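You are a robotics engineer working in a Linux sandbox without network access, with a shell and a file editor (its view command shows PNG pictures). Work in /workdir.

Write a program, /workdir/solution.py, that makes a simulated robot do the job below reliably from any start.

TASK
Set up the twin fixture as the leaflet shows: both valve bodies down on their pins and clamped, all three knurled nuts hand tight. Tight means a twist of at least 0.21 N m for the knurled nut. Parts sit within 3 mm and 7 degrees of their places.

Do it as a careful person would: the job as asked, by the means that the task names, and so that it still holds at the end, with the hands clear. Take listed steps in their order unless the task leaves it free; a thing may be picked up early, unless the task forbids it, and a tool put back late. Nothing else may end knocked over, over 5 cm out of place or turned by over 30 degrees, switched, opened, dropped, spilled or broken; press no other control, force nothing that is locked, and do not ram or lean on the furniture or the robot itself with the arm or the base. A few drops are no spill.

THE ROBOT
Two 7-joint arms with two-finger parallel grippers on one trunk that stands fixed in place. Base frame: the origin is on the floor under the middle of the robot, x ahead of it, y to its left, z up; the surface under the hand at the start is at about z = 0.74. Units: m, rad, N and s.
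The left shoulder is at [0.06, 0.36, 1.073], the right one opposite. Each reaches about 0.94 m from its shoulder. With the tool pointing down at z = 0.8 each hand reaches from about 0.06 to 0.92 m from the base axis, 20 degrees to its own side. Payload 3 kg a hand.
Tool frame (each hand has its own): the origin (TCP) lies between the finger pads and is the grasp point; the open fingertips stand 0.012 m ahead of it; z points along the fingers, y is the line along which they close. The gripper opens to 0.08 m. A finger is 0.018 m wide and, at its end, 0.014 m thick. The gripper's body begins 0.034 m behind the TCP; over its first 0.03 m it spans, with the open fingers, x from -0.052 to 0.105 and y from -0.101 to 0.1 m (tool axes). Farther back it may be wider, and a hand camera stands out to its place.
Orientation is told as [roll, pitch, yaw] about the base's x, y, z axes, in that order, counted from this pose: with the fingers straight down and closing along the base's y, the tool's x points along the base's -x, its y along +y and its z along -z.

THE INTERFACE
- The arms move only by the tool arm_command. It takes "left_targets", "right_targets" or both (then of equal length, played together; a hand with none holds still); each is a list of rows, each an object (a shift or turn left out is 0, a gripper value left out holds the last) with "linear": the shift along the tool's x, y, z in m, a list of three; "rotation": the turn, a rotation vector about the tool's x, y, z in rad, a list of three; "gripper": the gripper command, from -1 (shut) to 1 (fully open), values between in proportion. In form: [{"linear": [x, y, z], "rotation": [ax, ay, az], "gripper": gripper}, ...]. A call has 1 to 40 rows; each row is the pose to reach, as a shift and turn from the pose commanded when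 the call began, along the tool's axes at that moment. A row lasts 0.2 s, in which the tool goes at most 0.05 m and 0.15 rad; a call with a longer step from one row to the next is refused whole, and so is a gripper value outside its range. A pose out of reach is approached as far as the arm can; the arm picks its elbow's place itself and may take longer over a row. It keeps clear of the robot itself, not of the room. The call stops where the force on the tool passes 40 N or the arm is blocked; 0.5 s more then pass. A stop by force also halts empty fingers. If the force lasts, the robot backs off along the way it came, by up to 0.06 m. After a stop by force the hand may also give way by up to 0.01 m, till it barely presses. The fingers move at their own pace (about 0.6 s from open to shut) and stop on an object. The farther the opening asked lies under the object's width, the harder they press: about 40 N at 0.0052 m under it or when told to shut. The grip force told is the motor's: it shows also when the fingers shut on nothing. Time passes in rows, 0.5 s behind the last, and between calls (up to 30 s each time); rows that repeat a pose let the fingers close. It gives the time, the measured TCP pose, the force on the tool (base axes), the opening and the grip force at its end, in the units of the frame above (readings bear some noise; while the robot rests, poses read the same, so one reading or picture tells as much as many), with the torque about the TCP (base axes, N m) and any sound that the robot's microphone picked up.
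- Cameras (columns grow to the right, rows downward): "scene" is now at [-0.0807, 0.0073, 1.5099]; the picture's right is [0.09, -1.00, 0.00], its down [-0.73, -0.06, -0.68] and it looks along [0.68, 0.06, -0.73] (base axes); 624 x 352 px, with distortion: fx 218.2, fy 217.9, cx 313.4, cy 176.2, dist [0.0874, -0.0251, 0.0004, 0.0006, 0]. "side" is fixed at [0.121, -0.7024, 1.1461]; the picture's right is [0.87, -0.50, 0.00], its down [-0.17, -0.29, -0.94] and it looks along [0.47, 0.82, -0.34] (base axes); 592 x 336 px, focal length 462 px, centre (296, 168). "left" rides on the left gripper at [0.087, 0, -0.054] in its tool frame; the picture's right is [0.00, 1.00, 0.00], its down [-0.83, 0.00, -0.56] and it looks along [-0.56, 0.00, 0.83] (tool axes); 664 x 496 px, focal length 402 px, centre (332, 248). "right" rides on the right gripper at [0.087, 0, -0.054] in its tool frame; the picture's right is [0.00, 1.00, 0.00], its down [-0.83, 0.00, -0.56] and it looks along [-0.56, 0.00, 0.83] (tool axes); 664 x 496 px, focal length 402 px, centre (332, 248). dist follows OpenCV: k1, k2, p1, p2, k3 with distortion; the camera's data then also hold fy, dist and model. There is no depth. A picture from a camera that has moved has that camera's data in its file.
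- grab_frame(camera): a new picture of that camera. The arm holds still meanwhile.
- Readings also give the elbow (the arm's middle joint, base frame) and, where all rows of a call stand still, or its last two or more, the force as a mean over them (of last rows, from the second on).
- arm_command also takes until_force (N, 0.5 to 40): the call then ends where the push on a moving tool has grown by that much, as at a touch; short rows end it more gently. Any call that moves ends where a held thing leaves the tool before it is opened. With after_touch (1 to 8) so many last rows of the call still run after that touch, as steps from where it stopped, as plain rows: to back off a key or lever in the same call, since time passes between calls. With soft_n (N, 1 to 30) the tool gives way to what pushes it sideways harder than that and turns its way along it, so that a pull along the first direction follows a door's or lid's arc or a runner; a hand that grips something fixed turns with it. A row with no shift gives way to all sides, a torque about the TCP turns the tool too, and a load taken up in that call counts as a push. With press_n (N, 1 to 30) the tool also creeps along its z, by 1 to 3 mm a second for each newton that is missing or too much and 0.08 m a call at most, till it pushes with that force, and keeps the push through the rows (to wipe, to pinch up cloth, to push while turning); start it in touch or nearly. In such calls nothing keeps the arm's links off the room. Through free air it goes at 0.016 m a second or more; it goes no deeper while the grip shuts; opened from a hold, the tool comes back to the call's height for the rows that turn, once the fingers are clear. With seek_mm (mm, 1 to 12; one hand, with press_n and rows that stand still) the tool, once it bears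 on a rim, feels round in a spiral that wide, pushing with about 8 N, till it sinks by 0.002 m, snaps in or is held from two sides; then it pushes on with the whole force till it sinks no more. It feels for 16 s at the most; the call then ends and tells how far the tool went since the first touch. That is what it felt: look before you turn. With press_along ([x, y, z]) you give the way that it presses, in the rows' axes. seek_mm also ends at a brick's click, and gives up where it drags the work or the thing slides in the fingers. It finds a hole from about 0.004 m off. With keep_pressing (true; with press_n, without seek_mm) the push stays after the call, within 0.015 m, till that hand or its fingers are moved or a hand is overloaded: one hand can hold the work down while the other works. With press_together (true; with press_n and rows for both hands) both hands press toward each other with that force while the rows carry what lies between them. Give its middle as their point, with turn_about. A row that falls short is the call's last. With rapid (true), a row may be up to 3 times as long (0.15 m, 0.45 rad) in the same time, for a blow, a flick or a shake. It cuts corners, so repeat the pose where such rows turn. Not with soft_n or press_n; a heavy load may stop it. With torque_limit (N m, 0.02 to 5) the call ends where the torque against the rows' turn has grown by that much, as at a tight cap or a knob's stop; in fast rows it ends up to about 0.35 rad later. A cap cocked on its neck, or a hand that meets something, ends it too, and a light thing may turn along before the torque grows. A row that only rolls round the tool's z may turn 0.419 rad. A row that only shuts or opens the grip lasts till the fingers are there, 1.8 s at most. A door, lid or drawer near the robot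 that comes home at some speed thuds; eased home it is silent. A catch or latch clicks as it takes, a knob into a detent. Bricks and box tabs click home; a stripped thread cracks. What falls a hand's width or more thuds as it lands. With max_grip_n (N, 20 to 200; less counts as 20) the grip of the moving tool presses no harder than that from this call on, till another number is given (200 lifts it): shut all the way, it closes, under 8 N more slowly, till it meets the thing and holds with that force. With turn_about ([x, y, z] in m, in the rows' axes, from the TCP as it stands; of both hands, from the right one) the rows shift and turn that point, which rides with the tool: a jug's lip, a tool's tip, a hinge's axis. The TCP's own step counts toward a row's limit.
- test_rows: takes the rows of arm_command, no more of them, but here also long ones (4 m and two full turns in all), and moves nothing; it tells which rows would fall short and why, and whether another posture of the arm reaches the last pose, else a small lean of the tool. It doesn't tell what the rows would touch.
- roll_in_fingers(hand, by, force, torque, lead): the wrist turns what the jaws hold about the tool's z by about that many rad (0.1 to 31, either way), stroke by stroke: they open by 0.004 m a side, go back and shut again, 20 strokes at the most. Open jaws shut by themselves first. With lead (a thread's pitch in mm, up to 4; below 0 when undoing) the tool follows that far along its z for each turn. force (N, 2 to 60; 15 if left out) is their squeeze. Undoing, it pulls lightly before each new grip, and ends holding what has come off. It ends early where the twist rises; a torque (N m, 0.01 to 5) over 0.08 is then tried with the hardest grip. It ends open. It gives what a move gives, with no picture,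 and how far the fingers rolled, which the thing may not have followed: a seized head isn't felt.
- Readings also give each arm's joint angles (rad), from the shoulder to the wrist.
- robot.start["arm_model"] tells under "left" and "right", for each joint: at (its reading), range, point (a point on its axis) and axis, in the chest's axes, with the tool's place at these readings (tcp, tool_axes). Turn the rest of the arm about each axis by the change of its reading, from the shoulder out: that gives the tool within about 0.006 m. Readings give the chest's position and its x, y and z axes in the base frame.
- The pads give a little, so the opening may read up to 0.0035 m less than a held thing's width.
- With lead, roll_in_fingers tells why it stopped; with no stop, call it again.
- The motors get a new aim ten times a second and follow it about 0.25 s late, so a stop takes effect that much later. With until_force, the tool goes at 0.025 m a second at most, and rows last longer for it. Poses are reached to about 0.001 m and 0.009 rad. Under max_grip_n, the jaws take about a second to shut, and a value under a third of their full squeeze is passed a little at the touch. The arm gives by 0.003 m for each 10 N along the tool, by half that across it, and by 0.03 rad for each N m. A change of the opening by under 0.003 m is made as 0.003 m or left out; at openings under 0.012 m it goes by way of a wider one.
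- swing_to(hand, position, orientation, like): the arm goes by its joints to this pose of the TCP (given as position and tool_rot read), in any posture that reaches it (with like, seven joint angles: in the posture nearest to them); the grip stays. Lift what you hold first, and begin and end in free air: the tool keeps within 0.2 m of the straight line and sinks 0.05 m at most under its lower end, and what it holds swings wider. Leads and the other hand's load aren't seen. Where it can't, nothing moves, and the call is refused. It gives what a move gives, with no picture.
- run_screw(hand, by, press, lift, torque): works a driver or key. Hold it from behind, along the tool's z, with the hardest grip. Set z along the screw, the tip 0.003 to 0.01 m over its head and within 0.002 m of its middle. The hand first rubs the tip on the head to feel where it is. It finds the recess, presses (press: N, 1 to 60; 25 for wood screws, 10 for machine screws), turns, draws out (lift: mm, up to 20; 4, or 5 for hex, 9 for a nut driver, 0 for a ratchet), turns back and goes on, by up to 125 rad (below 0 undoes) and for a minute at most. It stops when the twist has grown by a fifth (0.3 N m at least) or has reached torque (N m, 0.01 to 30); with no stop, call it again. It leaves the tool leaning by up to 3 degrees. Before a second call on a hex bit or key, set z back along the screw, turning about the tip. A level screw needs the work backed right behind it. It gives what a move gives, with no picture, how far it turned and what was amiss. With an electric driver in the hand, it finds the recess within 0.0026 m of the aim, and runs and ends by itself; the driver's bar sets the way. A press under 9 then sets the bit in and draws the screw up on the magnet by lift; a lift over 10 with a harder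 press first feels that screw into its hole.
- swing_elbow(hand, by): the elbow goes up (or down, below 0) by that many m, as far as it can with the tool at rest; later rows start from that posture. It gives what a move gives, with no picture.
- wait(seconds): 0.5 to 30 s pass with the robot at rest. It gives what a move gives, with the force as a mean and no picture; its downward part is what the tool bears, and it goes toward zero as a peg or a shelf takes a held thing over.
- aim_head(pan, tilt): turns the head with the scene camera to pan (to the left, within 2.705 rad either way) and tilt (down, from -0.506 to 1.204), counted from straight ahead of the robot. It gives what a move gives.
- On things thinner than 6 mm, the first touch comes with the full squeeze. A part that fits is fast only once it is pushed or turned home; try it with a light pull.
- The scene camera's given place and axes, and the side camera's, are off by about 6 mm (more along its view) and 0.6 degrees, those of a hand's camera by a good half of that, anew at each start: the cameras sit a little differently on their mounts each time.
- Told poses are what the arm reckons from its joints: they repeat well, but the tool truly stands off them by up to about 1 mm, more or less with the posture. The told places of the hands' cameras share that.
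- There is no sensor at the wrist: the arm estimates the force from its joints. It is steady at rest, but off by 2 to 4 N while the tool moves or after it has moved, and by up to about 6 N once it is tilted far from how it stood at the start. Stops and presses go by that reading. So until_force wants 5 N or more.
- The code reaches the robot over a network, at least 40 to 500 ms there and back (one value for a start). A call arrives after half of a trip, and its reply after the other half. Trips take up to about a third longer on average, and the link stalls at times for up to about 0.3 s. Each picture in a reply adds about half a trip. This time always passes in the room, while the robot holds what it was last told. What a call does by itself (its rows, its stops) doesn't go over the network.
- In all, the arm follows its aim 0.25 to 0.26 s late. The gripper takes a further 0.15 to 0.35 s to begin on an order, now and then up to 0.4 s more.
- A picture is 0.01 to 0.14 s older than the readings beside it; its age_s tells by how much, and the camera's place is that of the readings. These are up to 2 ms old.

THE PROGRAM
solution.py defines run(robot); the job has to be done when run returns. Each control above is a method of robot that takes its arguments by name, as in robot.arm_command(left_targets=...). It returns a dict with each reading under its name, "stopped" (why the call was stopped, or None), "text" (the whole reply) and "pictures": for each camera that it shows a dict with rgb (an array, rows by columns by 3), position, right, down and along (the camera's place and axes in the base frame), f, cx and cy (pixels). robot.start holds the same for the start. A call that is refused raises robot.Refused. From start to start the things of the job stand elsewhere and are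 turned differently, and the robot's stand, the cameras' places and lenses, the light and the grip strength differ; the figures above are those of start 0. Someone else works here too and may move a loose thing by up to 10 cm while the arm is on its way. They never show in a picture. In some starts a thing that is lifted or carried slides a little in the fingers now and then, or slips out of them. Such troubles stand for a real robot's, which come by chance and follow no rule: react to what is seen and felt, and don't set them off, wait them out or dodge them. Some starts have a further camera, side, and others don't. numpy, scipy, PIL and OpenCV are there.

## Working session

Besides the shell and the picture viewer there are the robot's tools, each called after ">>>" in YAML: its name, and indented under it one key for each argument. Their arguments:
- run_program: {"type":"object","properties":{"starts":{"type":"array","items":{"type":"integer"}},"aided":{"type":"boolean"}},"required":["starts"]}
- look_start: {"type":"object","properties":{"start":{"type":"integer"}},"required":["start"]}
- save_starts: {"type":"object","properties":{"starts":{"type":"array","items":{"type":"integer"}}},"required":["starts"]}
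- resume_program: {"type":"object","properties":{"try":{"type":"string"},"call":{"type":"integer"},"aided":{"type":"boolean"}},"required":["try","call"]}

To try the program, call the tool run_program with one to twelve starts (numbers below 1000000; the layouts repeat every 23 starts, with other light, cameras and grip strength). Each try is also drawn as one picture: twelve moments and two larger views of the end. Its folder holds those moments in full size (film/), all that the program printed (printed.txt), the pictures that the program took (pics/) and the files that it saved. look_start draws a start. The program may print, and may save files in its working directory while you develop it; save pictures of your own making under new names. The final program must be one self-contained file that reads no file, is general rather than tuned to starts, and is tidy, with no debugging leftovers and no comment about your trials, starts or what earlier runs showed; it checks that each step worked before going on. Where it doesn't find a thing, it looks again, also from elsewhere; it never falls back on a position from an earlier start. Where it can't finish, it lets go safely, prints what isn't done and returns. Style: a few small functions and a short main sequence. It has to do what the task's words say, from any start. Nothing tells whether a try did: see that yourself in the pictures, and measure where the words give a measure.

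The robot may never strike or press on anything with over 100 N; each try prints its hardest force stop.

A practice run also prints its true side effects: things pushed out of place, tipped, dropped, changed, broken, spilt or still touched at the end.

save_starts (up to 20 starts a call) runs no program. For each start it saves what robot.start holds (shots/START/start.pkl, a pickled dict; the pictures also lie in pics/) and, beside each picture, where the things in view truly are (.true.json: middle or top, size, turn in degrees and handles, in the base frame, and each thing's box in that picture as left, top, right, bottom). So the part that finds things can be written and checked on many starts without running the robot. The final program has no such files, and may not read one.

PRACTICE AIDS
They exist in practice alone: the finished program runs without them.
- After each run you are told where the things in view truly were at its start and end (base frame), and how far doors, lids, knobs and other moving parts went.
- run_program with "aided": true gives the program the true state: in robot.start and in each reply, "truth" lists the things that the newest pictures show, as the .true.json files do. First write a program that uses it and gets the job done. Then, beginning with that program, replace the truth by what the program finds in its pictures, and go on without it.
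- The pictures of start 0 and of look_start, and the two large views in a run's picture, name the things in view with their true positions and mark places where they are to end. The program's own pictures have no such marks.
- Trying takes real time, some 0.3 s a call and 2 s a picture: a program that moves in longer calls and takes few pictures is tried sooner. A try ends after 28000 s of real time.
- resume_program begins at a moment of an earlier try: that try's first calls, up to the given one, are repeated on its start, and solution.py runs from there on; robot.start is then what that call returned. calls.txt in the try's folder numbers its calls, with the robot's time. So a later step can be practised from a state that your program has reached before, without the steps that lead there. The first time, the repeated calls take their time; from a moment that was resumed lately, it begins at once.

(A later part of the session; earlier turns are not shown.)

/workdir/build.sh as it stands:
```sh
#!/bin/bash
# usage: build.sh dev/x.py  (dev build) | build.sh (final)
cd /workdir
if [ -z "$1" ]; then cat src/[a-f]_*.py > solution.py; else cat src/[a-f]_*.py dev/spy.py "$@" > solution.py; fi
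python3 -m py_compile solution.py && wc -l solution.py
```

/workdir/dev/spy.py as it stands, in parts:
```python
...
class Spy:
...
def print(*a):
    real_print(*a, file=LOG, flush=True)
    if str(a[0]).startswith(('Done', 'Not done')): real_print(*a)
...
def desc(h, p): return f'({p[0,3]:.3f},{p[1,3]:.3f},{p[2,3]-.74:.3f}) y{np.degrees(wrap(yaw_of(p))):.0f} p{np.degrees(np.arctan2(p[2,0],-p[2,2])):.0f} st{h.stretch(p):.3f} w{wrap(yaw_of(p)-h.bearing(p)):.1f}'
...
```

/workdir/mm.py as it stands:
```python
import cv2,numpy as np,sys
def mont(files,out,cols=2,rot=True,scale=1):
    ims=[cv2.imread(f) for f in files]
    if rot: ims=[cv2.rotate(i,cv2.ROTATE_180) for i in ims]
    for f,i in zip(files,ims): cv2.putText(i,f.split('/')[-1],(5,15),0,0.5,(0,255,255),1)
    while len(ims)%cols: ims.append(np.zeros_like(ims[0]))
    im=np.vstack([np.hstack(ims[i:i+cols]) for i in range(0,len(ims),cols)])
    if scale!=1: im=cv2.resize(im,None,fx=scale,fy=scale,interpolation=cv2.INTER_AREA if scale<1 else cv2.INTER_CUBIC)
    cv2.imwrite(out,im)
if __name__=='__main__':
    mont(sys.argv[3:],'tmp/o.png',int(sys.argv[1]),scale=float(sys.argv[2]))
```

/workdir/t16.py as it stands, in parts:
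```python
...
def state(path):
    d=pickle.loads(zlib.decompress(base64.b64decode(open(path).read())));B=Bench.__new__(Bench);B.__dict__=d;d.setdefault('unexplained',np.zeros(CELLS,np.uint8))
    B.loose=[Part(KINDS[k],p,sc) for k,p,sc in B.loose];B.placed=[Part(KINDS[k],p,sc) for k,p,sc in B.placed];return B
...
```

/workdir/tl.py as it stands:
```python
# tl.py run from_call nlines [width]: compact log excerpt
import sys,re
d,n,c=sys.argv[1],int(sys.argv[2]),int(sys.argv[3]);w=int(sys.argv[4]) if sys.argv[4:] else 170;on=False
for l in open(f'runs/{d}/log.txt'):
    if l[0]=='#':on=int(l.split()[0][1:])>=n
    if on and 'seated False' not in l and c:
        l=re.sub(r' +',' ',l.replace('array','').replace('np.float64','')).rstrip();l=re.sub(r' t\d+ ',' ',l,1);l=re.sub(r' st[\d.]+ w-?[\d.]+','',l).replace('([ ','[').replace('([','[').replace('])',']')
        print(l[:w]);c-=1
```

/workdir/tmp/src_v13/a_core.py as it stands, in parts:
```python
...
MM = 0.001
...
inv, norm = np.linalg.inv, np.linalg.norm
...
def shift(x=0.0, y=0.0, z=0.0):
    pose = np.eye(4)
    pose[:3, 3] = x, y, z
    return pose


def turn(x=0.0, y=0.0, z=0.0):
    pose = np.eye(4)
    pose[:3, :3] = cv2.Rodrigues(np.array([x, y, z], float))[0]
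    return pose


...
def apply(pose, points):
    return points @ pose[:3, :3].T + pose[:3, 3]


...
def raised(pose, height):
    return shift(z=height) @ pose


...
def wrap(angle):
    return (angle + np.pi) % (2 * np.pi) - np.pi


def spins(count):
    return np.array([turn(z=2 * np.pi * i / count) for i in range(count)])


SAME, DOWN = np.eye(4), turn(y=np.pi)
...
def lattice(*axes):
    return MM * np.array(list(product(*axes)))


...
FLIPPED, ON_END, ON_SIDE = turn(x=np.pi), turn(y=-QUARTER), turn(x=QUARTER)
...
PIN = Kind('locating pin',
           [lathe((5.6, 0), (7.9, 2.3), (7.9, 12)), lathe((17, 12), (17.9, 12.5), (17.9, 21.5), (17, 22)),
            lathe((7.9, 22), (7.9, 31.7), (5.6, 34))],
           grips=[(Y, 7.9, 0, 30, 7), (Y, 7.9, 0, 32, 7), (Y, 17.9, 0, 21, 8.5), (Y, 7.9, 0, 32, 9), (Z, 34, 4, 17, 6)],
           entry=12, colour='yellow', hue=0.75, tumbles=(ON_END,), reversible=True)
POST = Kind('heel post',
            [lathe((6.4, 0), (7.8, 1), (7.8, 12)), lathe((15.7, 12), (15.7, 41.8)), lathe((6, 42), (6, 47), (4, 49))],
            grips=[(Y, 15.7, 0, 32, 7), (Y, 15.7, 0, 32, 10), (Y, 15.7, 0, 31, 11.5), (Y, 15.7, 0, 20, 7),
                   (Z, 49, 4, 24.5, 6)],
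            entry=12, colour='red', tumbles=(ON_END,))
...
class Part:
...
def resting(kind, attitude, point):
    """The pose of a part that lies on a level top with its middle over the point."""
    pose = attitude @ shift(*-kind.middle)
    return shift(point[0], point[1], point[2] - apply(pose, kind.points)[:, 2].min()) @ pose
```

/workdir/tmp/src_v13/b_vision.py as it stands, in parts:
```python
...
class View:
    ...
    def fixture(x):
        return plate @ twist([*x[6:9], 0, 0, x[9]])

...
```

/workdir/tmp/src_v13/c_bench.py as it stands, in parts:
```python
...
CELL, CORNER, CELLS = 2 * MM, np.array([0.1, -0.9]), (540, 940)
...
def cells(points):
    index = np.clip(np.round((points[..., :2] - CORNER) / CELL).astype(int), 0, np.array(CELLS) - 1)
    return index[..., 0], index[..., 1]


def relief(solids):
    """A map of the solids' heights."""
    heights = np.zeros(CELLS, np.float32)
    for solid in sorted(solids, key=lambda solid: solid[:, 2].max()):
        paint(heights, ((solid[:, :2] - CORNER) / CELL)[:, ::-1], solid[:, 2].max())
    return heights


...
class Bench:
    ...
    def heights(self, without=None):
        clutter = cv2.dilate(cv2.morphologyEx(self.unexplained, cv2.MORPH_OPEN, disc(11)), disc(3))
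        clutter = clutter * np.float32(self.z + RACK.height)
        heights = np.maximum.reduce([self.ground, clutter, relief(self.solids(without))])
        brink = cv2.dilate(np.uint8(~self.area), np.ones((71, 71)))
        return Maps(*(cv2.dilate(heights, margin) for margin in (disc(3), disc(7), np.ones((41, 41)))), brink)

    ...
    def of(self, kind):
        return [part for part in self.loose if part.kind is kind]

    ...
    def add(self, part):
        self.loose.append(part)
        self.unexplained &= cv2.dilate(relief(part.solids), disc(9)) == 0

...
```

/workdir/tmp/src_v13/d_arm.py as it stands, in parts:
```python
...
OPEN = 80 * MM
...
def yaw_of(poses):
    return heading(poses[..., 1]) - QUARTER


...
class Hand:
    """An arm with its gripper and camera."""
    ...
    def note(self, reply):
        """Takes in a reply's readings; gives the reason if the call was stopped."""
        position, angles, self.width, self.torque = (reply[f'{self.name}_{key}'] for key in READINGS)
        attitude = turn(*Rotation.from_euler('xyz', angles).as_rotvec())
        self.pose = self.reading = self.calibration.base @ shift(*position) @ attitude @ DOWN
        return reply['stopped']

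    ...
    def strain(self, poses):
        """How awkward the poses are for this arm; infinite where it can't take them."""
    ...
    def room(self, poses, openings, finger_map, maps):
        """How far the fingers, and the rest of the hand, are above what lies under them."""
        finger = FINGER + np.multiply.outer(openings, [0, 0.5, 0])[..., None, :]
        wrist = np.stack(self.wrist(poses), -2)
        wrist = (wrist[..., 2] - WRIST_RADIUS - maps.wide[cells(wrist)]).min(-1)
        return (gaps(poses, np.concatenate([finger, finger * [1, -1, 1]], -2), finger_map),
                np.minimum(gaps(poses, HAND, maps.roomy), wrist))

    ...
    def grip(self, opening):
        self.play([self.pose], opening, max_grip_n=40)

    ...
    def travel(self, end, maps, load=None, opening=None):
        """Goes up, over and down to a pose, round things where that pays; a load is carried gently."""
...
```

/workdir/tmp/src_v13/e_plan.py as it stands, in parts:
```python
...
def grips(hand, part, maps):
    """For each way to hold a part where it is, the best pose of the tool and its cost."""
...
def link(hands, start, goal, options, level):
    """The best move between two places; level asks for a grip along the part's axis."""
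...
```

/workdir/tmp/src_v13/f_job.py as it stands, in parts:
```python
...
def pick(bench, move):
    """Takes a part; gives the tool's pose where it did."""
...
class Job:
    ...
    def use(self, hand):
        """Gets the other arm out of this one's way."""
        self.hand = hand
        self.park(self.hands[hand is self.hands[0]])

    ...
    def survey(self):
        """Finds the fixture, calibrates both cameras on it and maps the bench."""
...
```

```bash
cd /workdir && python3 tl.py 027_start136 37 8 200 2>/dev/null | head -5; ls runs/027_start136/pics | sed -n '15,40p' | tr '\n' ' '; ls runs/027_start136/state_* | tr '\n' ' '; sed -n '1,40p' t16.py | tail -22
```

```text
#37 locating pin right c4.0 w8 (0.837,-0.105,0.037) y-180 p10 -> (0.742,-0.121,0.045) y45 p10
#39 located [-1.7 -0.3 0. ] 0.0deg sc 0.90 loose 17
locating pin: the grip missed
#50 stray [([-127.4, 193.3, -3. ], 0.91, 0), ([128.4, 137.3, -3. ], 0.87, 0), ([-156.1, -31.7, -3. ], 0.81, 0), [84. , -139.2, -11.1], 0.89, 90)]
#50 search -> False [([613. , 143.2, 756.9], 0.91, 1), ([868.9, 87.9, 756.9], 0.87, 1), ([585. , -81.8, 756.9], 0.81, 1), [825.3, -188.7, 748.9], 0.89, 0)] TRUE []
011_left.json 011_left.png 015_right.json 015_right.png 018_right.json 018_right.png 020_right.json 020_right.png 022_right.json 022_right.png 025_right.json 025_right.png 028_right.json 028_right.png 030_right.json 030_right.png 033_right.json 033_right.png 037_left.json 037_left.png 040_left.json 040_left.png 042_left.json 042_left.png 045_left.json 045_left.png runs/027_start136/state_0035.b64 runs/027_start136/state_0050.b64 runs/027_start136/state_0062.b64 runs/027_start136/state_0074.b64 runs/027_start136/state_0086.b64 runs/027_start136/state_0099.b64 runs/027_start136/state_0110.b64 runs/027_start136/state_0116.b64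 runs/027_start136/state_0122.b64 runs/027_start136/state_0128.b64 runs/027_start136/state_0134.b64 runs/027_start136/state_0140.b64 runs/027_start136/state_0146.b64 runs/027_start136/state_0152.b64 runs/027_start136/state_0158.b64 runs/027_start136/state_0164.b64 runs/027_start136/state_0170.b64 runs/027_start136/state_0176.b64 runs/027_start136/state_0182.b64 runs/027_start136/state_0188.b64 runs/027_start136/state_0194.b64 from t14 import *
import zlib,base64
def state(path):
    d=pickle.loads(zlib.decompress(base64.b64decode(open(path).read())));B=Bench.__new__(Bench);B.__dict__=d;d.setdefault('unexplained',np.zeros(CELLS,np.uint8))
    B.loose=[Part(KINDS[k],p,sc) for k,p,sc in B.loose];B.placed=[Part(KINDS[k],p,sc) for k,p,sc in B.placed];return B
def draw(B,out='tmp/o.png'):
    m=B.heights().tight;im=cv2.applyColorMap(np.clip(np.sqrt(np.clip(m-B.z,0,1))*700,0,255).astype(np.uint8),cv2.COLORMAP_JET)[::-1,::-1]
    cv2.imwrite(out,im)
if __name__=='__main__':
    B=state(sys.argv[1]);draw(B)
    print([(p.kind.name[:4],(p.middle*1e3).round(),round(p.score,2)) for p in B.loose])
    kind=STEPS[len(B.placed)][0];H=[Hand(R,'left'),Hand(R,'right')]
    for p in B.of(kind):
        maps=B.heights(without=p);tools,widths,costs=holds(kind)
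        for h in H:
            P=(p.pose@variants(kind)@tools[:,None]);W=np.broadcast_to(widths[:,None],P.shape[:2]).ravel();P=P.reshape(-1,4,4)
            ok=np.isfinite(h.strain(P));print(h.name,ok.sum())
            f,r=h.room(P[ok],np.minimum(W[ok]+PLAY,OPEN),maps.tight,maps)
            o=np.argsort(-np.minimum(f,r))[:12]
            for i in o:
                Q=P[ok][i];w=np.stack(h.wrist(Q),-2)
                print(desc(h,Q),f'w{W[ok][i]*1e3:.0f} fingers {f[i]*1e3:.1f} hand {gaps(Q,HAND,maps.roomy)*1e3:.1f} wrist',(w[:,2]-WRIST_RADIUS-maps.wide[cells(w)])*1e3)
```

```bash
cd /workdir && cat t35.py | head -20; python3 t35.py 3 027_start136:39 027_start136:46 027_start136:48 027_start136:112 027_start136:114 027_start136:116 2>&1 | tail -3; sed -n '/^#39 /,/^#45 /p' runs/027_start136/texts.txt | grep -E "^#|right_position|right_width|right_force|stopped|heard" | cut -c1-150
```

```text
# t35.py cols run:call ... montage of the pictures at/after those calls
from t26 import *
fs=[]
for a in sys.argv[2:]:
    d,n=a.split(':');P=pics('runs/'+d);fs.append(P[min(k for k in P if k>=int(n))])
os.system(f'python3 mm.py {sys.argv[1]} {1 if int(sys.argv[1])<3 else 0.7} '+' '.join(fs))
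#39 grab_frame {'camera': 'right'}
#40 arm_command {'right_targets': 1}
right_position: [0.8343, -0.1065, 0.8173]
right_force: [0.1, -0.7, -0.4]
right_width: 0.0197
#41 arm_command {'right_targets': 9, 'until_force': 8}
right_position: [0.8339, -0.107, 0.7772]
right_force: [-0.6, -1.7, -0.9]
right_width: 0.0197
#42 arm_command {'right_targets': 1, 'max_grip_n': 40}
right_position: [0.8339, -0.1071, 0.7772]
right_force: [-0.8, -1.7, -0.9]
right_width: 0.0
#43 arm_command {'right_targets': 1, 'max_grip_n': 40}
right_position: [0.8339, -0.1071, 0.7772]
right_force: [-0.8, -1.7, -1.0]
right_width: 0.0119
#44 arm_command {'right_targets': 4}
right_position: [0.8334, -0.1068, 0.8372]
right_force: [-0.8, -2.2, -0.9]
right_width: 0.0119
#45 arm_command {'right_targets': 39}
```

View /workdir/tmp/o.png

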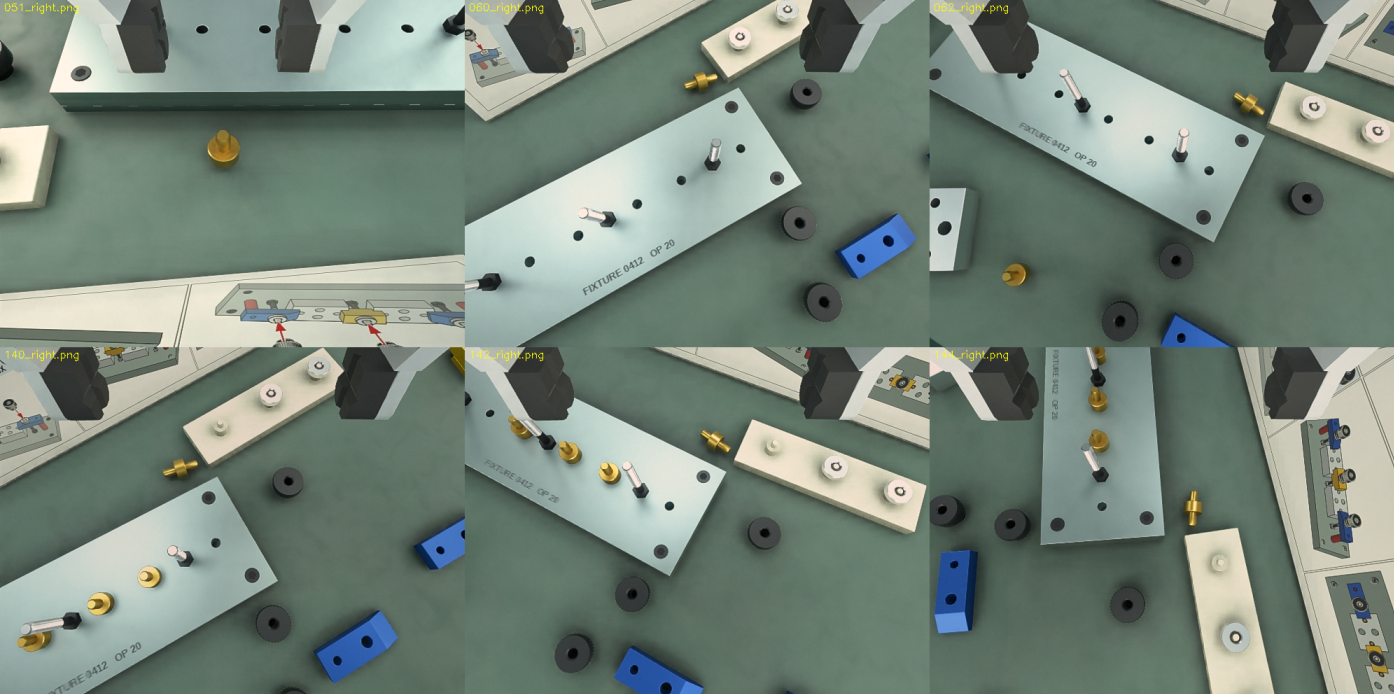

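```bash
cd /workdir && cat > t76.py <<'E'
from t16 import *
B=state('runs/027_start136/state_0116.b64');H=[Hand(R,'left'),Hand(R,'right')];h=H[1]
part=B.of(PIN)[0];print(part.middle,part.pose[:3,2],part.foot)
maps=B.heights(without=part);points=np.vstack(part.solids)
im=cv2.applyColorMap(np.clip(np.sqrt(np.clip(np.maximum(maps.tight,relief(part.solids))-B.z,0,1))*900,0,255).astype(np.uint8),cv2.COLORMAP_JET)
i,j=cells(part.middle);cv2.imwrite('tmp/o.png',cv2.resize(im[i-70:i+70,j-70:j+70][::-1,::-1],None,fx=5,fy=5,interpolation=0))
low = part.foot + [0, 0, max(MM, np.ptp(points[:, 2]) - 37 * MM)]
reach = max(6 * MM, 0.35 * np.ptp(part.kind.points[:, 0]))
offs, pitches = np.array(list(product(np.linspace(-reach, reach, 9), np.linspace(-0.6, 0.6, 9)))).T
tips = [shift(off - 9 * MM * np.sin(pitch), 0, 9 * MM * abs(np.sin(pitch))) @ turn(y=pitch) @ DOWN for off, pitch in zip(offs, pitches)]
takes = np.array([shift(*low) @ spin @ tip for spin, tip in product(spins(36), tips)]) @ shift(z=-12 * MM)
widths = 2 * abs((points - low) @ takes[:, :3, 1].T).max(0)
ok=np.isfinite(h.strain(takes));print('reachable',ok.sum(),len(ok))
for play in (12,8,4,0):
    F=np.min([h.room(takes,s*widths+play*MM,maps.tight,maps) for s in (0,.5,1)],0);print(play,'fingers ok',(F[0]>.4*MM).sum(),'& reach',(ok&(F[0]>.4*MM)).sum(),'hand ok',(F[1]>2*MM).sum(),'& reach',(ok&(F[1]>2*MM)).sum(),'all',(ok&(F[0]>.4*MM)&(F[1]>2*MM)).sum())
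    for k in np.nonzero(ok&(F[0]>.4*MM))[0][:60:6]:print('   ',desc(h,takes[k]),'w%.0f'%(widths[k]*1e3),F[:,k]*1e3)
E
python3 t76.py
```

```text
[ 0.83 -0.19  0.75] [-0.17 -0.99  0.  ] [ 0.83 -0.19  0.74]
reachable 1435 2916
12 fingers ok 0 & reach 0 hand ok 515 & reach 341 all 0
8 fingers ok 0 & reach 0 hand ok 515 & reach 341 all 0
4 fingers ok 0 & reach 0 hand ok 515 & reach 341 all 0
0 fingers ok 18 & reach 0 hand ok 515 & reach 341 all 0
```

View /workdir/tmp/o.png

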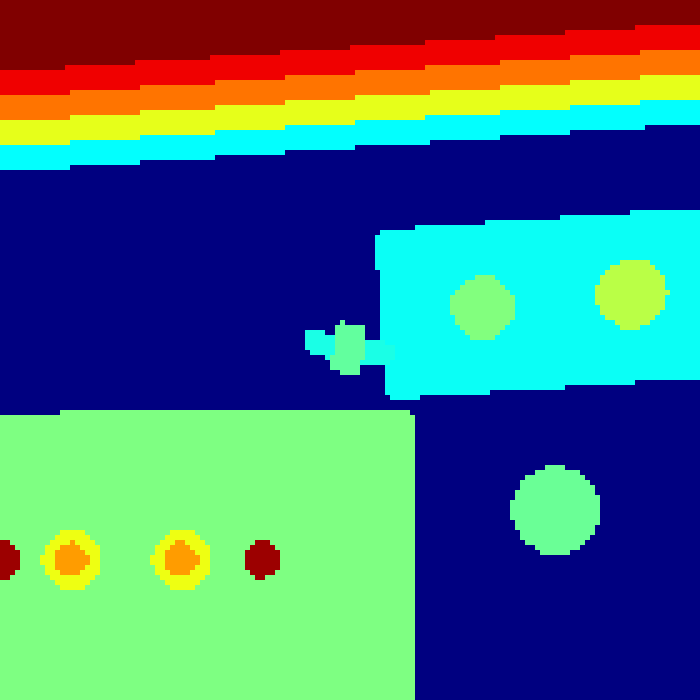

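```bash
cd /workdir && cat > dev/fall.py <<'E'

def run(robot):
    global SPY
    SPY = Spy(robot); job = Job(SPY); job.survey(); B = job.bench
    rng = np.random.default_rng(int(abs(B.fixture[1, 3]) * 1e7) % 1000); hand = job.hands[0]
    conds = cycle(rng.permutation([(24, 14), (12, 14), (24, 7), (32, 14)]).tolist())
    for part in [p for p in B.of(POST) if p.pose[2, 2] > 0.9]:
        for k in range(6):
            try:
                maps = B.heights(without=part)
                level = (abs(maps.tight - B.z) < 2 * MM) & B.area
                D = cv2.distanceTransform(level.astype(np.uint8), cv2.DIST_L2, 3) * CELL
                spots = lattice(range(420, 720, 10), range(0, 640, 10), [B.z / MM]); spot = spots[D[cells(spots)].argmax()]
                goal = Part(POST, shift(*spot))
                move = link([hand], part, goal, lambda h, p: grips(h, p, maps), False)
                if np.isinf(move.cost): break
                job.use(hand); pick(B, move)
                c, v = next(conds); a = rng.uniform(0, 2 * np.pi); d = np.array([np.cos(a), np.sin(a), 0])
                mid = raised(move.give, c * MM); at = lambda s: shift(*d * s * v * MM) @ mid
                hand.travel(at(-4), B.heights(), apply(move.held, POST.cloud))
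                rows = hand.rows([at(s) for s in range(-3, 4)])
                for r in rows['left_targets'][2:]: r['gripper'] = 2 * 0.021 / OPEN - 1
                hand.note(SPY.arm_command(**rows)); hand.grip(0.05); hand.move(raised(hand.pose, 0.12))
                o = SPY.wait(seconds=3); T = [t for cam in ('left', 'scene') for t in SPY.grab_frame(camera=cam)['truth'] if 'post' in t['name']]
                others = [p for p in B.of(POST)]
                T = [t for t in T if all(norm(np.array(t['centre']) - p.middle) > 0.01 for p in others)]
                if not T: real_print(f'R c{c} v{v} lost'); break
                q = np.array(T[0]['centre']); up = q[2] > B.z + 0.02
                real_print(f'R c{c} v{v} dir{np.degrees(wrap(a - yaw_of(mid))):.0f} {"UP" if up else "down"} {norm((q - spot)[:2]) * 1e3:.0f} (room {D[cells(spot)] * 1e3:.0f})')
                part = Part(POST, resting(POST, SAME if up else ON_END, np.r_[q[:2], B.z])); B.add(part)
                if not up: break
            except job.errors as why:
                real_print('trouble', why); hand.grip(0.05); hand.move(raised(hand.pose, 0.08)); break
E
./build.sh dev/fall.py
```

```text
1546 solution.py
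```

>>> run_program:
  starts: [1,2,5,7,8,10,12,20]
  aided: true

```text
start 1: the program ran to its end; ended at 168 s after 71 calls; force stops 0; side effects: none; picture: runs/028_start1/film.png
truly, at the start (base frame, m): locating pin middle [0.499, 0.024, 0.757], turned -21.0 degrees; locating pin middle [0.648, 0.312, 0.757], turned 35.0 degrees; locating pin middle [0.829, 0.36, 0.757], turned 142.0 degrees; locating pin middle [0.716, 0.467, 0.757], turned -138.0 degrees; heel post middle [0.634, 0.234, 0.764], turned -127.0 degrees; valve body middle [0.562, 0.373, 0.75], turned 56.0 degrees; strap clamp middle [0.552, 0.048, 0.746], turned -71.0 degrees; heel post middle [0.837, -0.099, 0.764], turned 59.0 degrees; valve body middle [0.562, 0.229, 0.75], turned -108.0 degrees; strap clamp middle [0.627, -0.39, 0.746], turned -125.0 degrees; bridge clamp middle [0.826, -0.302, 0.748], turned -43.0 degrees; thick washer middle [0.744, -0.284, 0.763], turned -86.0 degrees; thick washer middle [0.748, -0.344, 0.763], turned -86.0 degrees; thick washer middle [0.752, -0.404, 0.763], turned -86.0 degrees; knurled nut middle [0.553, -0.035, 0.749], turned 78.0 degrees; knurled nut middle [0.591, -0.098, 0.749], turned -163.0 degrees
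truly, at the end (base frame, m): locating pin middle [0.499, 0.024, 0.757], turned -21.0 degrees; locating pin middle [0.648, 0.312, 0.757], turned 35.0 degrees; locating pin middle [0.829, 0.36, 0.757], turned 142.0 degrees; locating pin middle [0.716, 0.467, 0.757], turned -138.0 degrees; heel post middle [0.577, 0.524, 0.748], turned -81.0 degrees; valve body middle [0.562, 0.373, 0.75], turned 56.0 degrees; strap clamp middle [0.552, 0.048, 0.746], turned -71.0 degrees; heel post middle [0.837, -0.099, 0.764], turned 59.0 degrees; valve body middle [0.562, 0.229, 0.75], turned -108.0 degrees; strap clamp middle [0.627, -0.39, 0.746], turned -125.0 degrees; bridge clamp middle [0.826, -0.302, 0.748], turned -43.0 degrees; thick washer middle [0.744, -0.284, 0.763], turned -86.0 degrees; thick washer middle [0.748, -0.344, 0.763], turned -86.0 degrees; thick washer middle [0.752, -0.404, 0.763], turned -86.0 degrees; knurled nut middle [0.553, -0.035, 0.749], turned 78.0 degrees; knurled nut middle [0.591, -0.098, 0.749], turned -163.0 degrees
R c32 v14 dir67 UP 23 (room 124)
R c24 v14 dir-6 UP 16 (room 124)
R c12 v14 dir-150 down 24 (room 124)

start 2: the program ran to its end; ended at 216 s after 95 calls; force stops 0; side effects: none; picture: runs/028_start2/film.png
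truly, at the start (base frame, m): locating pin middle [0.496, 0.006, 0.757], turned -99.0 degrees; locating pin middle [0.772, 0.211, 0.757], turned 153.0 degrees; locating pin middle [0.748, 0.284, 0.757], turned -75.0 degrees; locating pin middle [0.504, 0.077, 0.749], turned -90.0 degrees; heel post middle [0.542, 0.42, 0.764], turned -148.0 degrees; valve body middle [0.435, 0.144, 0.75], turned 123.0 degrees; strap clamp middle [0.625, -0.514, 0.746], turned 163.0 degrees; heel post middle [0.473, 0.379, 0.764], turned -138.0 degrees; valve body middle [0.431, -0.028, 0.75], turned 165.0 degrees; strap clamp middle [0.421, -0.557, 0.746], turned -37.0 degrees; bridge clamp middle [0.486, -0.273, 0.748], turned 82.0 degrees; thick washer middle [0.651, -0.296, 0.763], turned -83.0 degrees; thick washer middle [0.658, -0.355, 0.763], turned -83.0 degrees; thick washer middle [0.666, -0.415, 0.763], turned -83.0 degrees; knurled nut middle [0.424, -0.117, 0.749], turned -1.0 degrees; knurled nut middle [0.514, -0.432, 0.749], turned 84.0 degrees
truly, at the end (base frame, m): locating pin middle [0.496, 0.006, 0.757], turned -99.0 degrees; locating pin middle [0.772, 0.211, 0.757], turned 153.0 degrees; locating pin middle [0.748, 0.284, 0.757], turned -75.0 degrees; locating pin middle [0.504, 0.077, 0.749], turned -90.0 degrees; heel post middle [0.683, 0.476, 0.748], turned 145.0 degrees; valve body middle [0.435, 0.144, 0.75], turned 123.0 degrees; strap clamp middle [0.625, -0.514, 0.746], turned 163.0 degrees; heel post middle [0.459, 0.469, 0.748], turned -105.0 degrees; valve body middle [0.431, -0.028, 0.75], turned 165.0 degrees; strap clamp middle [0.421, -0.557, 0.746], turned -37.0 degrees; bridge clamp middle [0.486, -0.273, 0.748], turned 82.0 degrees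; thick washer middle [0.651, -0.296, 0.763], turned -83.0 degrees; thick washer middle [0.658, -0.355, 0.763], turned -83.0 degrees; thick washer middle [0.666, -0.415, 0.763], turned -83.0 degrees; knurled nut middle [0.424, -0.117, 0.749], turned -1.0 degrees; knurled nut middle [0.514, -0.432, 0.749], turned 84.0 degrees
R c32 v14 dir167 UP 9 (room 126)
R c24 v7 dir121 UP 9 (room 126)
R c12 v14 dir-59 down 17 (room 126)
R c24 v14 dir-31 UP 13 (room 137)
R c32 v14 dir-158 down 32 (room 137)

start 5: the program ran to its end; ended at 155 s after 60 calls; force stops 0; side effects: none; picture: runs/028_start5/film.png
truly, at the start (base frame, m): locating pin middle [0.573, 0.402, 0.757], turned -24.0 degrees; locating pin middle [0.443, 0.305, 0.757], turned -116.0 degrees; locating pin middle [0.852, 0.399, 0.757], turned 135.0 degrees; locating pin middle [0.486, 0.034, 0.757], turned 156.0 degrees; heel post middle [0.472, 0.264, 0.764], turned -78.0 degrees; valve body middle [0.488, 0.521, 0.75], turned -81.0 degrees; strap clamp middle [0.549, -0.435, 0.746], turned -175.0 degrees; heel post middle [0.483, 0.078, 0.764], turned -115.0 degrees; valve body middle [0.76, 0.526, 0.75], turned -132.0 degrees; strap clamp middle [0.54, -0.305, 0.746], turned 110.0 degrees; bridge clamp middle [0.532, 0.037, 0.748], turned -101.0 degrees; thick washer middle [0.784, -0.195, 0.763], turned -67.0 degrees; thick washer middle [0.808, -0.25, 0.763], turned -67.0 degrees; thick washer middle [0.832, -0.305, 0.763], turned -67.0 degrees; knurled nut middle [0.817, -0.389, 0.749], turned 164.0 degrees; knurled nut middle [0.518, -0.102, 0.749], turned -123.0 degrees
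truly, at the end (base frame, m): locating pin middle [0.573, 0.402, 0.757], turned -24.0 degrees; locating pin middle [0.443, 0.305, 0.757], turned -116.0 degrees; locating pin middle [0.852, 0.399, 0.757], turned 135.0 degrees; locating pin middle [0.486, 0.034, 0.757], turned 156.0 degrees; heel post middle [0.513, 0.159, 0.748], turned -72.0 degrees; valve body middle [0.488, 0.521, 0.75], turned -81.0 degrees; strap clamp middle [0.549, -0.435, 0.746], turned -175.0 degrees; heel post middle [0.613, 0.571, 0.748], turned -21.0 degrees; valve body middle [0.76, 0.526, 0.75], turned -132.0 degrees; strap clamp middle [0.54, -0.305, 0.746], turned 110.0 degrees; bridge clamp middle [0.532, 0.037, 0.748], turned -101.0 degrees; thick washer middle [0.784, -0.195, 0.763], turned -67.0 degrees; thick washer middle [0.808, -0.25, 0.763], turned -67.0 degrees; thick washer middle [0.832, -0.305, 0.763], turned -67.0 degrees; knurled nut middle [0.817, -0.389, 0.749], turned 164.0 degrees; knurled nut middle [0.518, -0.102, 0.749], turned -123.0 degrees
R c24 v14 dir-82 down 20 (room 117)
R c32 v14 dir64 down 25 (room 88)

start 7: the program ran to its end; ended at 175 s after 72 calls; force stops 0; side effects: none; picture: runs/028_start7/film.png
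truly, at the start (base frame, m): locating pin middle [0.562, 0.437, 0.757], turned 114.0 degrees; locating pin middle [0.516, 0.505, 0.757], turned 126.0 degrees; locating pin middle [0.769, 0.303, 0.757], turned 61.0 degrees; locating pin middle [0.543, 0.158, 0.749], turned -87.0 degrees; heel post middle [0.78, 0.499, 0.764], turned -142.0 degrees; valve body middle [0.488, 0.342, 0.75], turned 59.0 degrees; strap clamp middle [0.551, -0.088, 0.746], turned -142.0 degrees; heel post middle [0.775, 0.181, 0.764], turned -159.0 degrees; valve body middle [0.566, 0.635, 0.75], turned 136.0 degrees; strap clamp middle [0.679, -0.194, 0.746], turned -108.0 degrees; bridge clamp middle [0.596, -0.371, 0.748], turned -147.0 degrees; thick washer middle [0.758, 0.015, 0.763], turned -87.0 degrees; thick washer middle [0.761, -0.045, 0.763], turned -87.0 degrees; thick washer middle [0.764, -0.105, 0.763], turned -87.0 degrees; knurled nut middle [0.548, -0.219, 0.749], turned -127.0 degrees; knurled nut middle [0.511, -0.008, 0.749], turned 153.0 degrees
truly, at the end (base frame, m): locating pin middle [0.562, 0.437, 0.757], turned 114.0 degrees; locating pin middle [0.516, 0.505, 0.757], turned 126.0 degrees; locating pin middle [0.769, 0.303, 0.757], turned 61.0 degrees; locating pin middle [0.543, 0.158, 0.749], turned -87.0 degrees; heel post middle [0.508, 0.075, 0.748], turned 111.0 degrees; valve body middle [0.488, 0.342, 0.75], turned 59.0 degrees; strap clamp middle [0.551, -0.088, 0.746], turned -142.0 degrees; heel post middle [0.47, 0.214, 0.748], turned 120.0 degrees; valve body middle [0.566, 0.635, 0.75], turned 136.0 degrees; strap clamp middle [0.679, -0.194, 0.746], turned -108.0 degrees; bridge clamp middle [0.596, -0.371, 0.748], turned -147.0 degrees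; thick washer middle [0.758, 0.015, 0.763], turned -87.0 degrees; thick washer middle [0.761, -0.045, 0.763], turned -87.0 degrees; thick washer middle [0.764, -0.105, 0.763], turned -87.0 degrees; knurled nut middle [0.548, -0.219, 0.749], turned -127.0 degrees; knurled nut middle [0.511, -0.008, 0.749], turned 153.0 degrees
R c12 v14 dir155 down 28 (room 80)
R c24 v7 dir30 UP 10 (room 73)
R c32 v14 dir-107 down 12 (room 73)

start 8: the program ran to its end; ended at 223 s after 84 calls; force stops 0; side effects: none; picture: runs/028_start8/film.png
truly, at the start (base frame, m): locating pin middle [0.588, 0.517, 0.757], turned -103.0 degrees; locating pin middle [0.412, 0.07, 0.757], turned 140.0 degrees; locating pin middle [0.455, -0.057, 0.757], turned 160.0 degrees; locating pin middle [0.716, 0.216, 0.757], turned 43.0 degrees; heel post middle [0.727, 0.128, 0.764], turned -178.0 degrees; valve body middle [0.508, 0.411, 0.75], turned 101.0 degrees; strap clamp middle [0.544, -0.417, 0.746], turned 34.0 degrees; heel post middle [0.712, -0.002, 0.764], turned 172.0 degrees; valve body middle [0.46, 0.252, 0.75], turned -27.0 degrees; strap clamp middle [0.428, -0.283, 0.746], turned -90.0 degrees; bridge clamp middle [0.534, -0.156, 0.748], turned 18.0 degrees; thick washer middle [0.697, -0.187, 0.763], turned -125.0 degrees; thick washer middle [0.662, -0.236, 0.763], turned -125.0 degrees; thick washer middle [0.628, -0.285, 0.763], turned -125.0 degrees; knurled nut middle [0.495, 0.115, 0.749], turned 105.0 degrees; knurled nut middle [0.546, -0.285, 0.749], turned -131.0 degrees
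truly, at the end (base frame, m): locating pin middle [0.588, 0.517, 0.757], turned -103.0 degrees; locating pin middle [0.412, 0.07, 0.757], turned 140.0 degrees; locating pin middle [0.455, -0.057, 0.757], turned 160.0 degrees; locating pin middle [0.716, 0.216, 0.757], turned 43.0 degrees; heel post middle [0.476, 0.566, 0.748], turned -60.0 degrees; valve body middle [0.508, 0.411, 0.75], turned 101.0 degrees; strap clamp middle [0.544, -0.417, 0.746], turned 34.0 degrees; heel post middle [0.719, 0.597, 0.748], turned 163.0 degrees; valve body middle [0.46, 0.252, 0.75], turned -27.0 degrees; strap clamp middle [0.428, -0.283, 0.746], turned -90.0 degrees; bridge clamp middle [0.534, -0.156, 0.748], turned 18.0 degrees; thick washer middle [0.697, -0.187, 0.763], turned -125.0 degrees; thick washer middle [0.662, -0.236, 0.763], turned -125.0 degrees; thick washer middle [0.628, -0.285, 0.763], turned -125.0 degrees; knurled nut middle [0.495, 0.115, 0.749], turned 105.0 degrees; knurled nut middle [0.546, -0.285, 0.749], turned -131.0 degrees
R c24 v14 dir116 down 19 (room 126)
R c24 v7 dir166 UP 7 (room 120)
R c32 v14 dir-158 UP 15 (room 120)
R c12 v14 dir38 down 7 (room 120)

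start 10: the program ran to its end; ended at 149 s after 60 calls; force stops 0; side effects: none; picture: runs/028_start10/film.png
truly, at the start (base frame, m): locating pin middle [0.599, 0.501, 0.757], turned 38.0 degrees; locating pin middle [0.51, 0.49, 0.757], turned 153.0 degrees; locating pin middle [0.714, 0.307, 0.757], turned -47.0 degrees; locating pin middle [0.449, 0.138, 0.749], turned 91.0 degrees; heel post middle [0.378, 0.493, 0.764], turned -177.0 degrees; valve body middle [0.412, 0.321, 0.75], turned -103.0 degrees; strap clamp middle [0.5, -0.266, 0.746], turned 163.0 degrees; heel post middle [0.365, 0.017, 0.764], turned 36.0 degrees; valve body middle [0.404, 0.194, 0.75], turned 163.0 degrees; strap clamp middle [0.681, -0.425, 0.746], turned 161.0 degrees; bridge clamp middle [0.442, -0.391, 0.748], turned -52.0 degrees; thick washer middle [0.647, -0.232, 0.763], turned -110.0 degrees; thick washer middle [0.627, -0.288, 0.763], turned -110.0 degrees; thick washer middle [0.607, -0.345, 0.763], turned -110.0 degrees; knurled nut middle [0.656, -0.012, 0.749], turned 144.0 degrees; knurled nut middle [0.386, -0.098, 0.749], turned 149.0 degrees
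truly, at the end (base frame, m): locating pin middle [0.599, 0.501, 0.757], turned 38.0 degrees; locating pin middle [0.51, 0.49, 0.757], turned 153.0 degrees; locating pin middle [0.714, 0.307, 0.757], turned -47.0 degrees; locating pin middle [0.449, 0.138, 0.749], turned 91.0 degrees; heel post middle [0.42, 0.56, 0.748], turned -156.0 degrees; valve body middle [0.412, 0.321, 0.75], turned -103.0 degrees; strap clamp middle [0.5, -0.266, 0.746], turned 163.0 degrees; heel post middle [0.734, 0.541, 0.748], turned 101.0 degrees; valve body middle [0.404, 0.194, 0.75], turned 163.0 degrees; strap clamp middle [0.681, -0.425, 0.746], turned 161.0 degrees; bridge clamp middle [0.442, -0.391, 0.748], turned -52.0 degrees; thick washer middle [0.647, -0.232, 0.763], turned -110.0 degrees; thick washer middle [0.627, -0.288, 0.763], turned -110.0 degrees; thick washer middle [0.607, -0.345, 0.763], turned -110.0 degrees; knurled nut middle [0.656, -0.012, 0.749], turned 144.0 degrees; knurled nut middle [0.386, -0.098, 0.749], turned 149.0 degrees
R c24 v14 dir67 down 24 (room 109)
R c32 v14 dir144 down 10 (room 98)

start 12: the program ran to its end; ended at 215 s after 84 calls; force stops 0; side effects: none; picture: runs/028_start12/film.png
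truly, at the start (base frame, m): locating pin middle [0.718, 0.335, 0.757], turned 29.0 degrees; locating pin middle [0.647, 0.17, 0.757], turned -32.0 degrees; locating pin middle [0.475, 0.169, 0.757], turned -80.0 degrees; locating pin middle [0.761, 0.466, 0.757], turned 13.0 degrees; heel post middle [0.651, 0.013, 0.764], turned -122.0 degrees; valve body middle [0.357, 0.218, 0.75], turned 103.0 degrees; strap clamp middle [0.49, -0.201, 0.746], turned 7.0 degrees; heel post middle [0.676, 0.328, 0.764], turned -137.0 degrees; valve body middle [0.363, 0.399, 0.75], turned 78.0 degrees; strap clamp middle [0.356, -0.216, 0.746], turned 55.0 degrees; bridge clamp middle [0.349, -0.089, 0.748], turned 113.0 degrees; thick washer middle [0.662, -0.223, 0.763], turned -101.0 degrees; thick washer middle [0.651, -0.281, 0.763], turned -101.0 degrees; thick washer middle [0.639, -0.34, 0.763], turned -101.0 degrees; knurled nut middle [0.432, 0.034, 0.749], turned 17.0 degrees; knurled nut middle [0.421, -0.033, 0.749], turned 107.0 degrees
truly, at the end (base frame, m): locating pin middle [0.718, 0.335, 0.757], turned 29.0 degrees; locating pin middle [0.647, 0.17, 0.757], turned -32.0 degrees; locating pin middle [0.475, 0.169, 0.757], turned -80.0 degrees; locating pin middle [0.761, 0.466, 0.757], turned 13.0 degrees; heel post middle [0.653, 0.581, 0.748], turned -49.0 degrees; valve body middle [0.357, 0.218, 0.75], turned 103.0 degrees; strap clamp middle [0.49, -0.201, 0.746], turned 7.0 degrees; heel post middle [0.413, 0.567, 0.748], turned -101.0 degrees; valve body middle [0.363, 0.399, 0.75], turned 78.0 degrees; strap clamp middle [0.356, -0.216, 0.746], turned 55.0 degrees; bridge clamp middle [0.349, -0.089, 0.748], turned 113.0 degrees; thick washer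 middle [0.662, -0.223, 0.763], turned -101.0 degrees; thick washer middle [0.651, -0.281, 0.763], turned -101.0 degrees; thick washer middle [0.639, -0.34, 0.763], turned -101.0 degrees; knurled nut middle [0.432, 0.034, 0.749], turned 17.0 degrees; knurled nut middle [0.421, -0.033, 0.749], turned 107.0 degrees
R c24 v14 dir11 UP 14 (room 137)
R c24 v7 dir-83 UP 5 (room 137)
R c32 v14 dir-171 down 28 (room 137)
R c12 v14 dir62 down 3 (room 126)

start 20: the program ran to its end; ended at 196 s after 79 calls; force stops 0; side effects: none; picture: runs/028_start20/film.png
truly, at the start (base frame, m): locating pin middle [0.633, 0.442, 0.757], turned 80.0 degrees; locating pin middle [0.762, 0.063, 0.757], turned -53.0 degrees; locating pin middle [0.588, 0.344, 0.757], turned -29.0 degrees; locating pin middle [0.753, 0.186, 0.757], turned -129.0 degrees; heel post middle [0.53, 0.125, 0.764], turned 96.0 degrees; valve body middle [0.471, 0.208, 0.75], turned 135.0 degrees; strap clamp middle [0.521, -0.037, 0.746], turned 23.0 degrees; heel post middle [0.459, 0.285, 0.764], turned -32.0 degrees; valve body middle [0.459, 0.032, 0.75], turned -177.0 degrees; strap clamp middle [0.491, -0.306, 0.746], turned 32.0 degrees; bridge clamp middle [0.748, -0.033, 0.748], turned 39.0 degrees; thick washer middle [0.817, -0.245, 0.763], turned -105.0 degrees; thick washer middle [0.802, -0.303, 0.763], turned -105.0 degrees; thick washer middle [0.787, -0.362, 0.763], turned -105.0 degrees; knurled nut middle [0.63, -0.301, 0.749], turned 68.0 degrees; knurled nut middle [0.504, -0.39, 0.749], turned 161.0 degrees
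truly, at the end (base frame, m): locating pin middle [0.633, 0.442, 0.757], turned 80.0 degrees; locating pin middle [0.762, 0.063, 0.757], turned -53.0 degrees; locating pin middle [0.588, 0.344, 0.757], turned -29.0 degrees; locating pin middle [0.753, 0.186, 0.757], turned -129.0 degrees; heel post middle [0.539, 0.543, 0.748], turned 146.0 degrees; valve body middle [0.471, 0.208, 0.75], turned 135.0 degrees; strap clamp middle [0.521, -0.037, 0.746], turned 23.0 degrees; heel post middle [0.486, 0.381, 0.748], turned -54.0 degrees; valve body middle [0.459, 0.032, 0.75], turned -177.0 degrees; strap clamp middle [0.491, -0.306, 0.746], turned 32.0 degrees; bridge clamp middle [0.748, -0.033, 0.748], turned 39.0 degrees; thick washer middle [0.787, -0.362, 0.763], turned -105.0 degrees; knurled nut middle [0.63, -0.301, 0.749], turned 68.0 degrees; knurled nut middle [0.504, -0.39, 0.749], turned 161.0 degrees; knurled nut middle [0.469, -0.136, 0.749], turned -8.0 degrees; pin stand middle [0.68, 0.315, 0.749], turned -90.0 degrees
trouble stopped in row 12 (left hand): the held thing left the tool; the commanded pose is now the measured one
R c24 v7 dir150 UP 7 (room 125)
R c12 v14 dir18 UP 17 (room 125)
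R c24 v14 dir86 down 16 (room 125)
```

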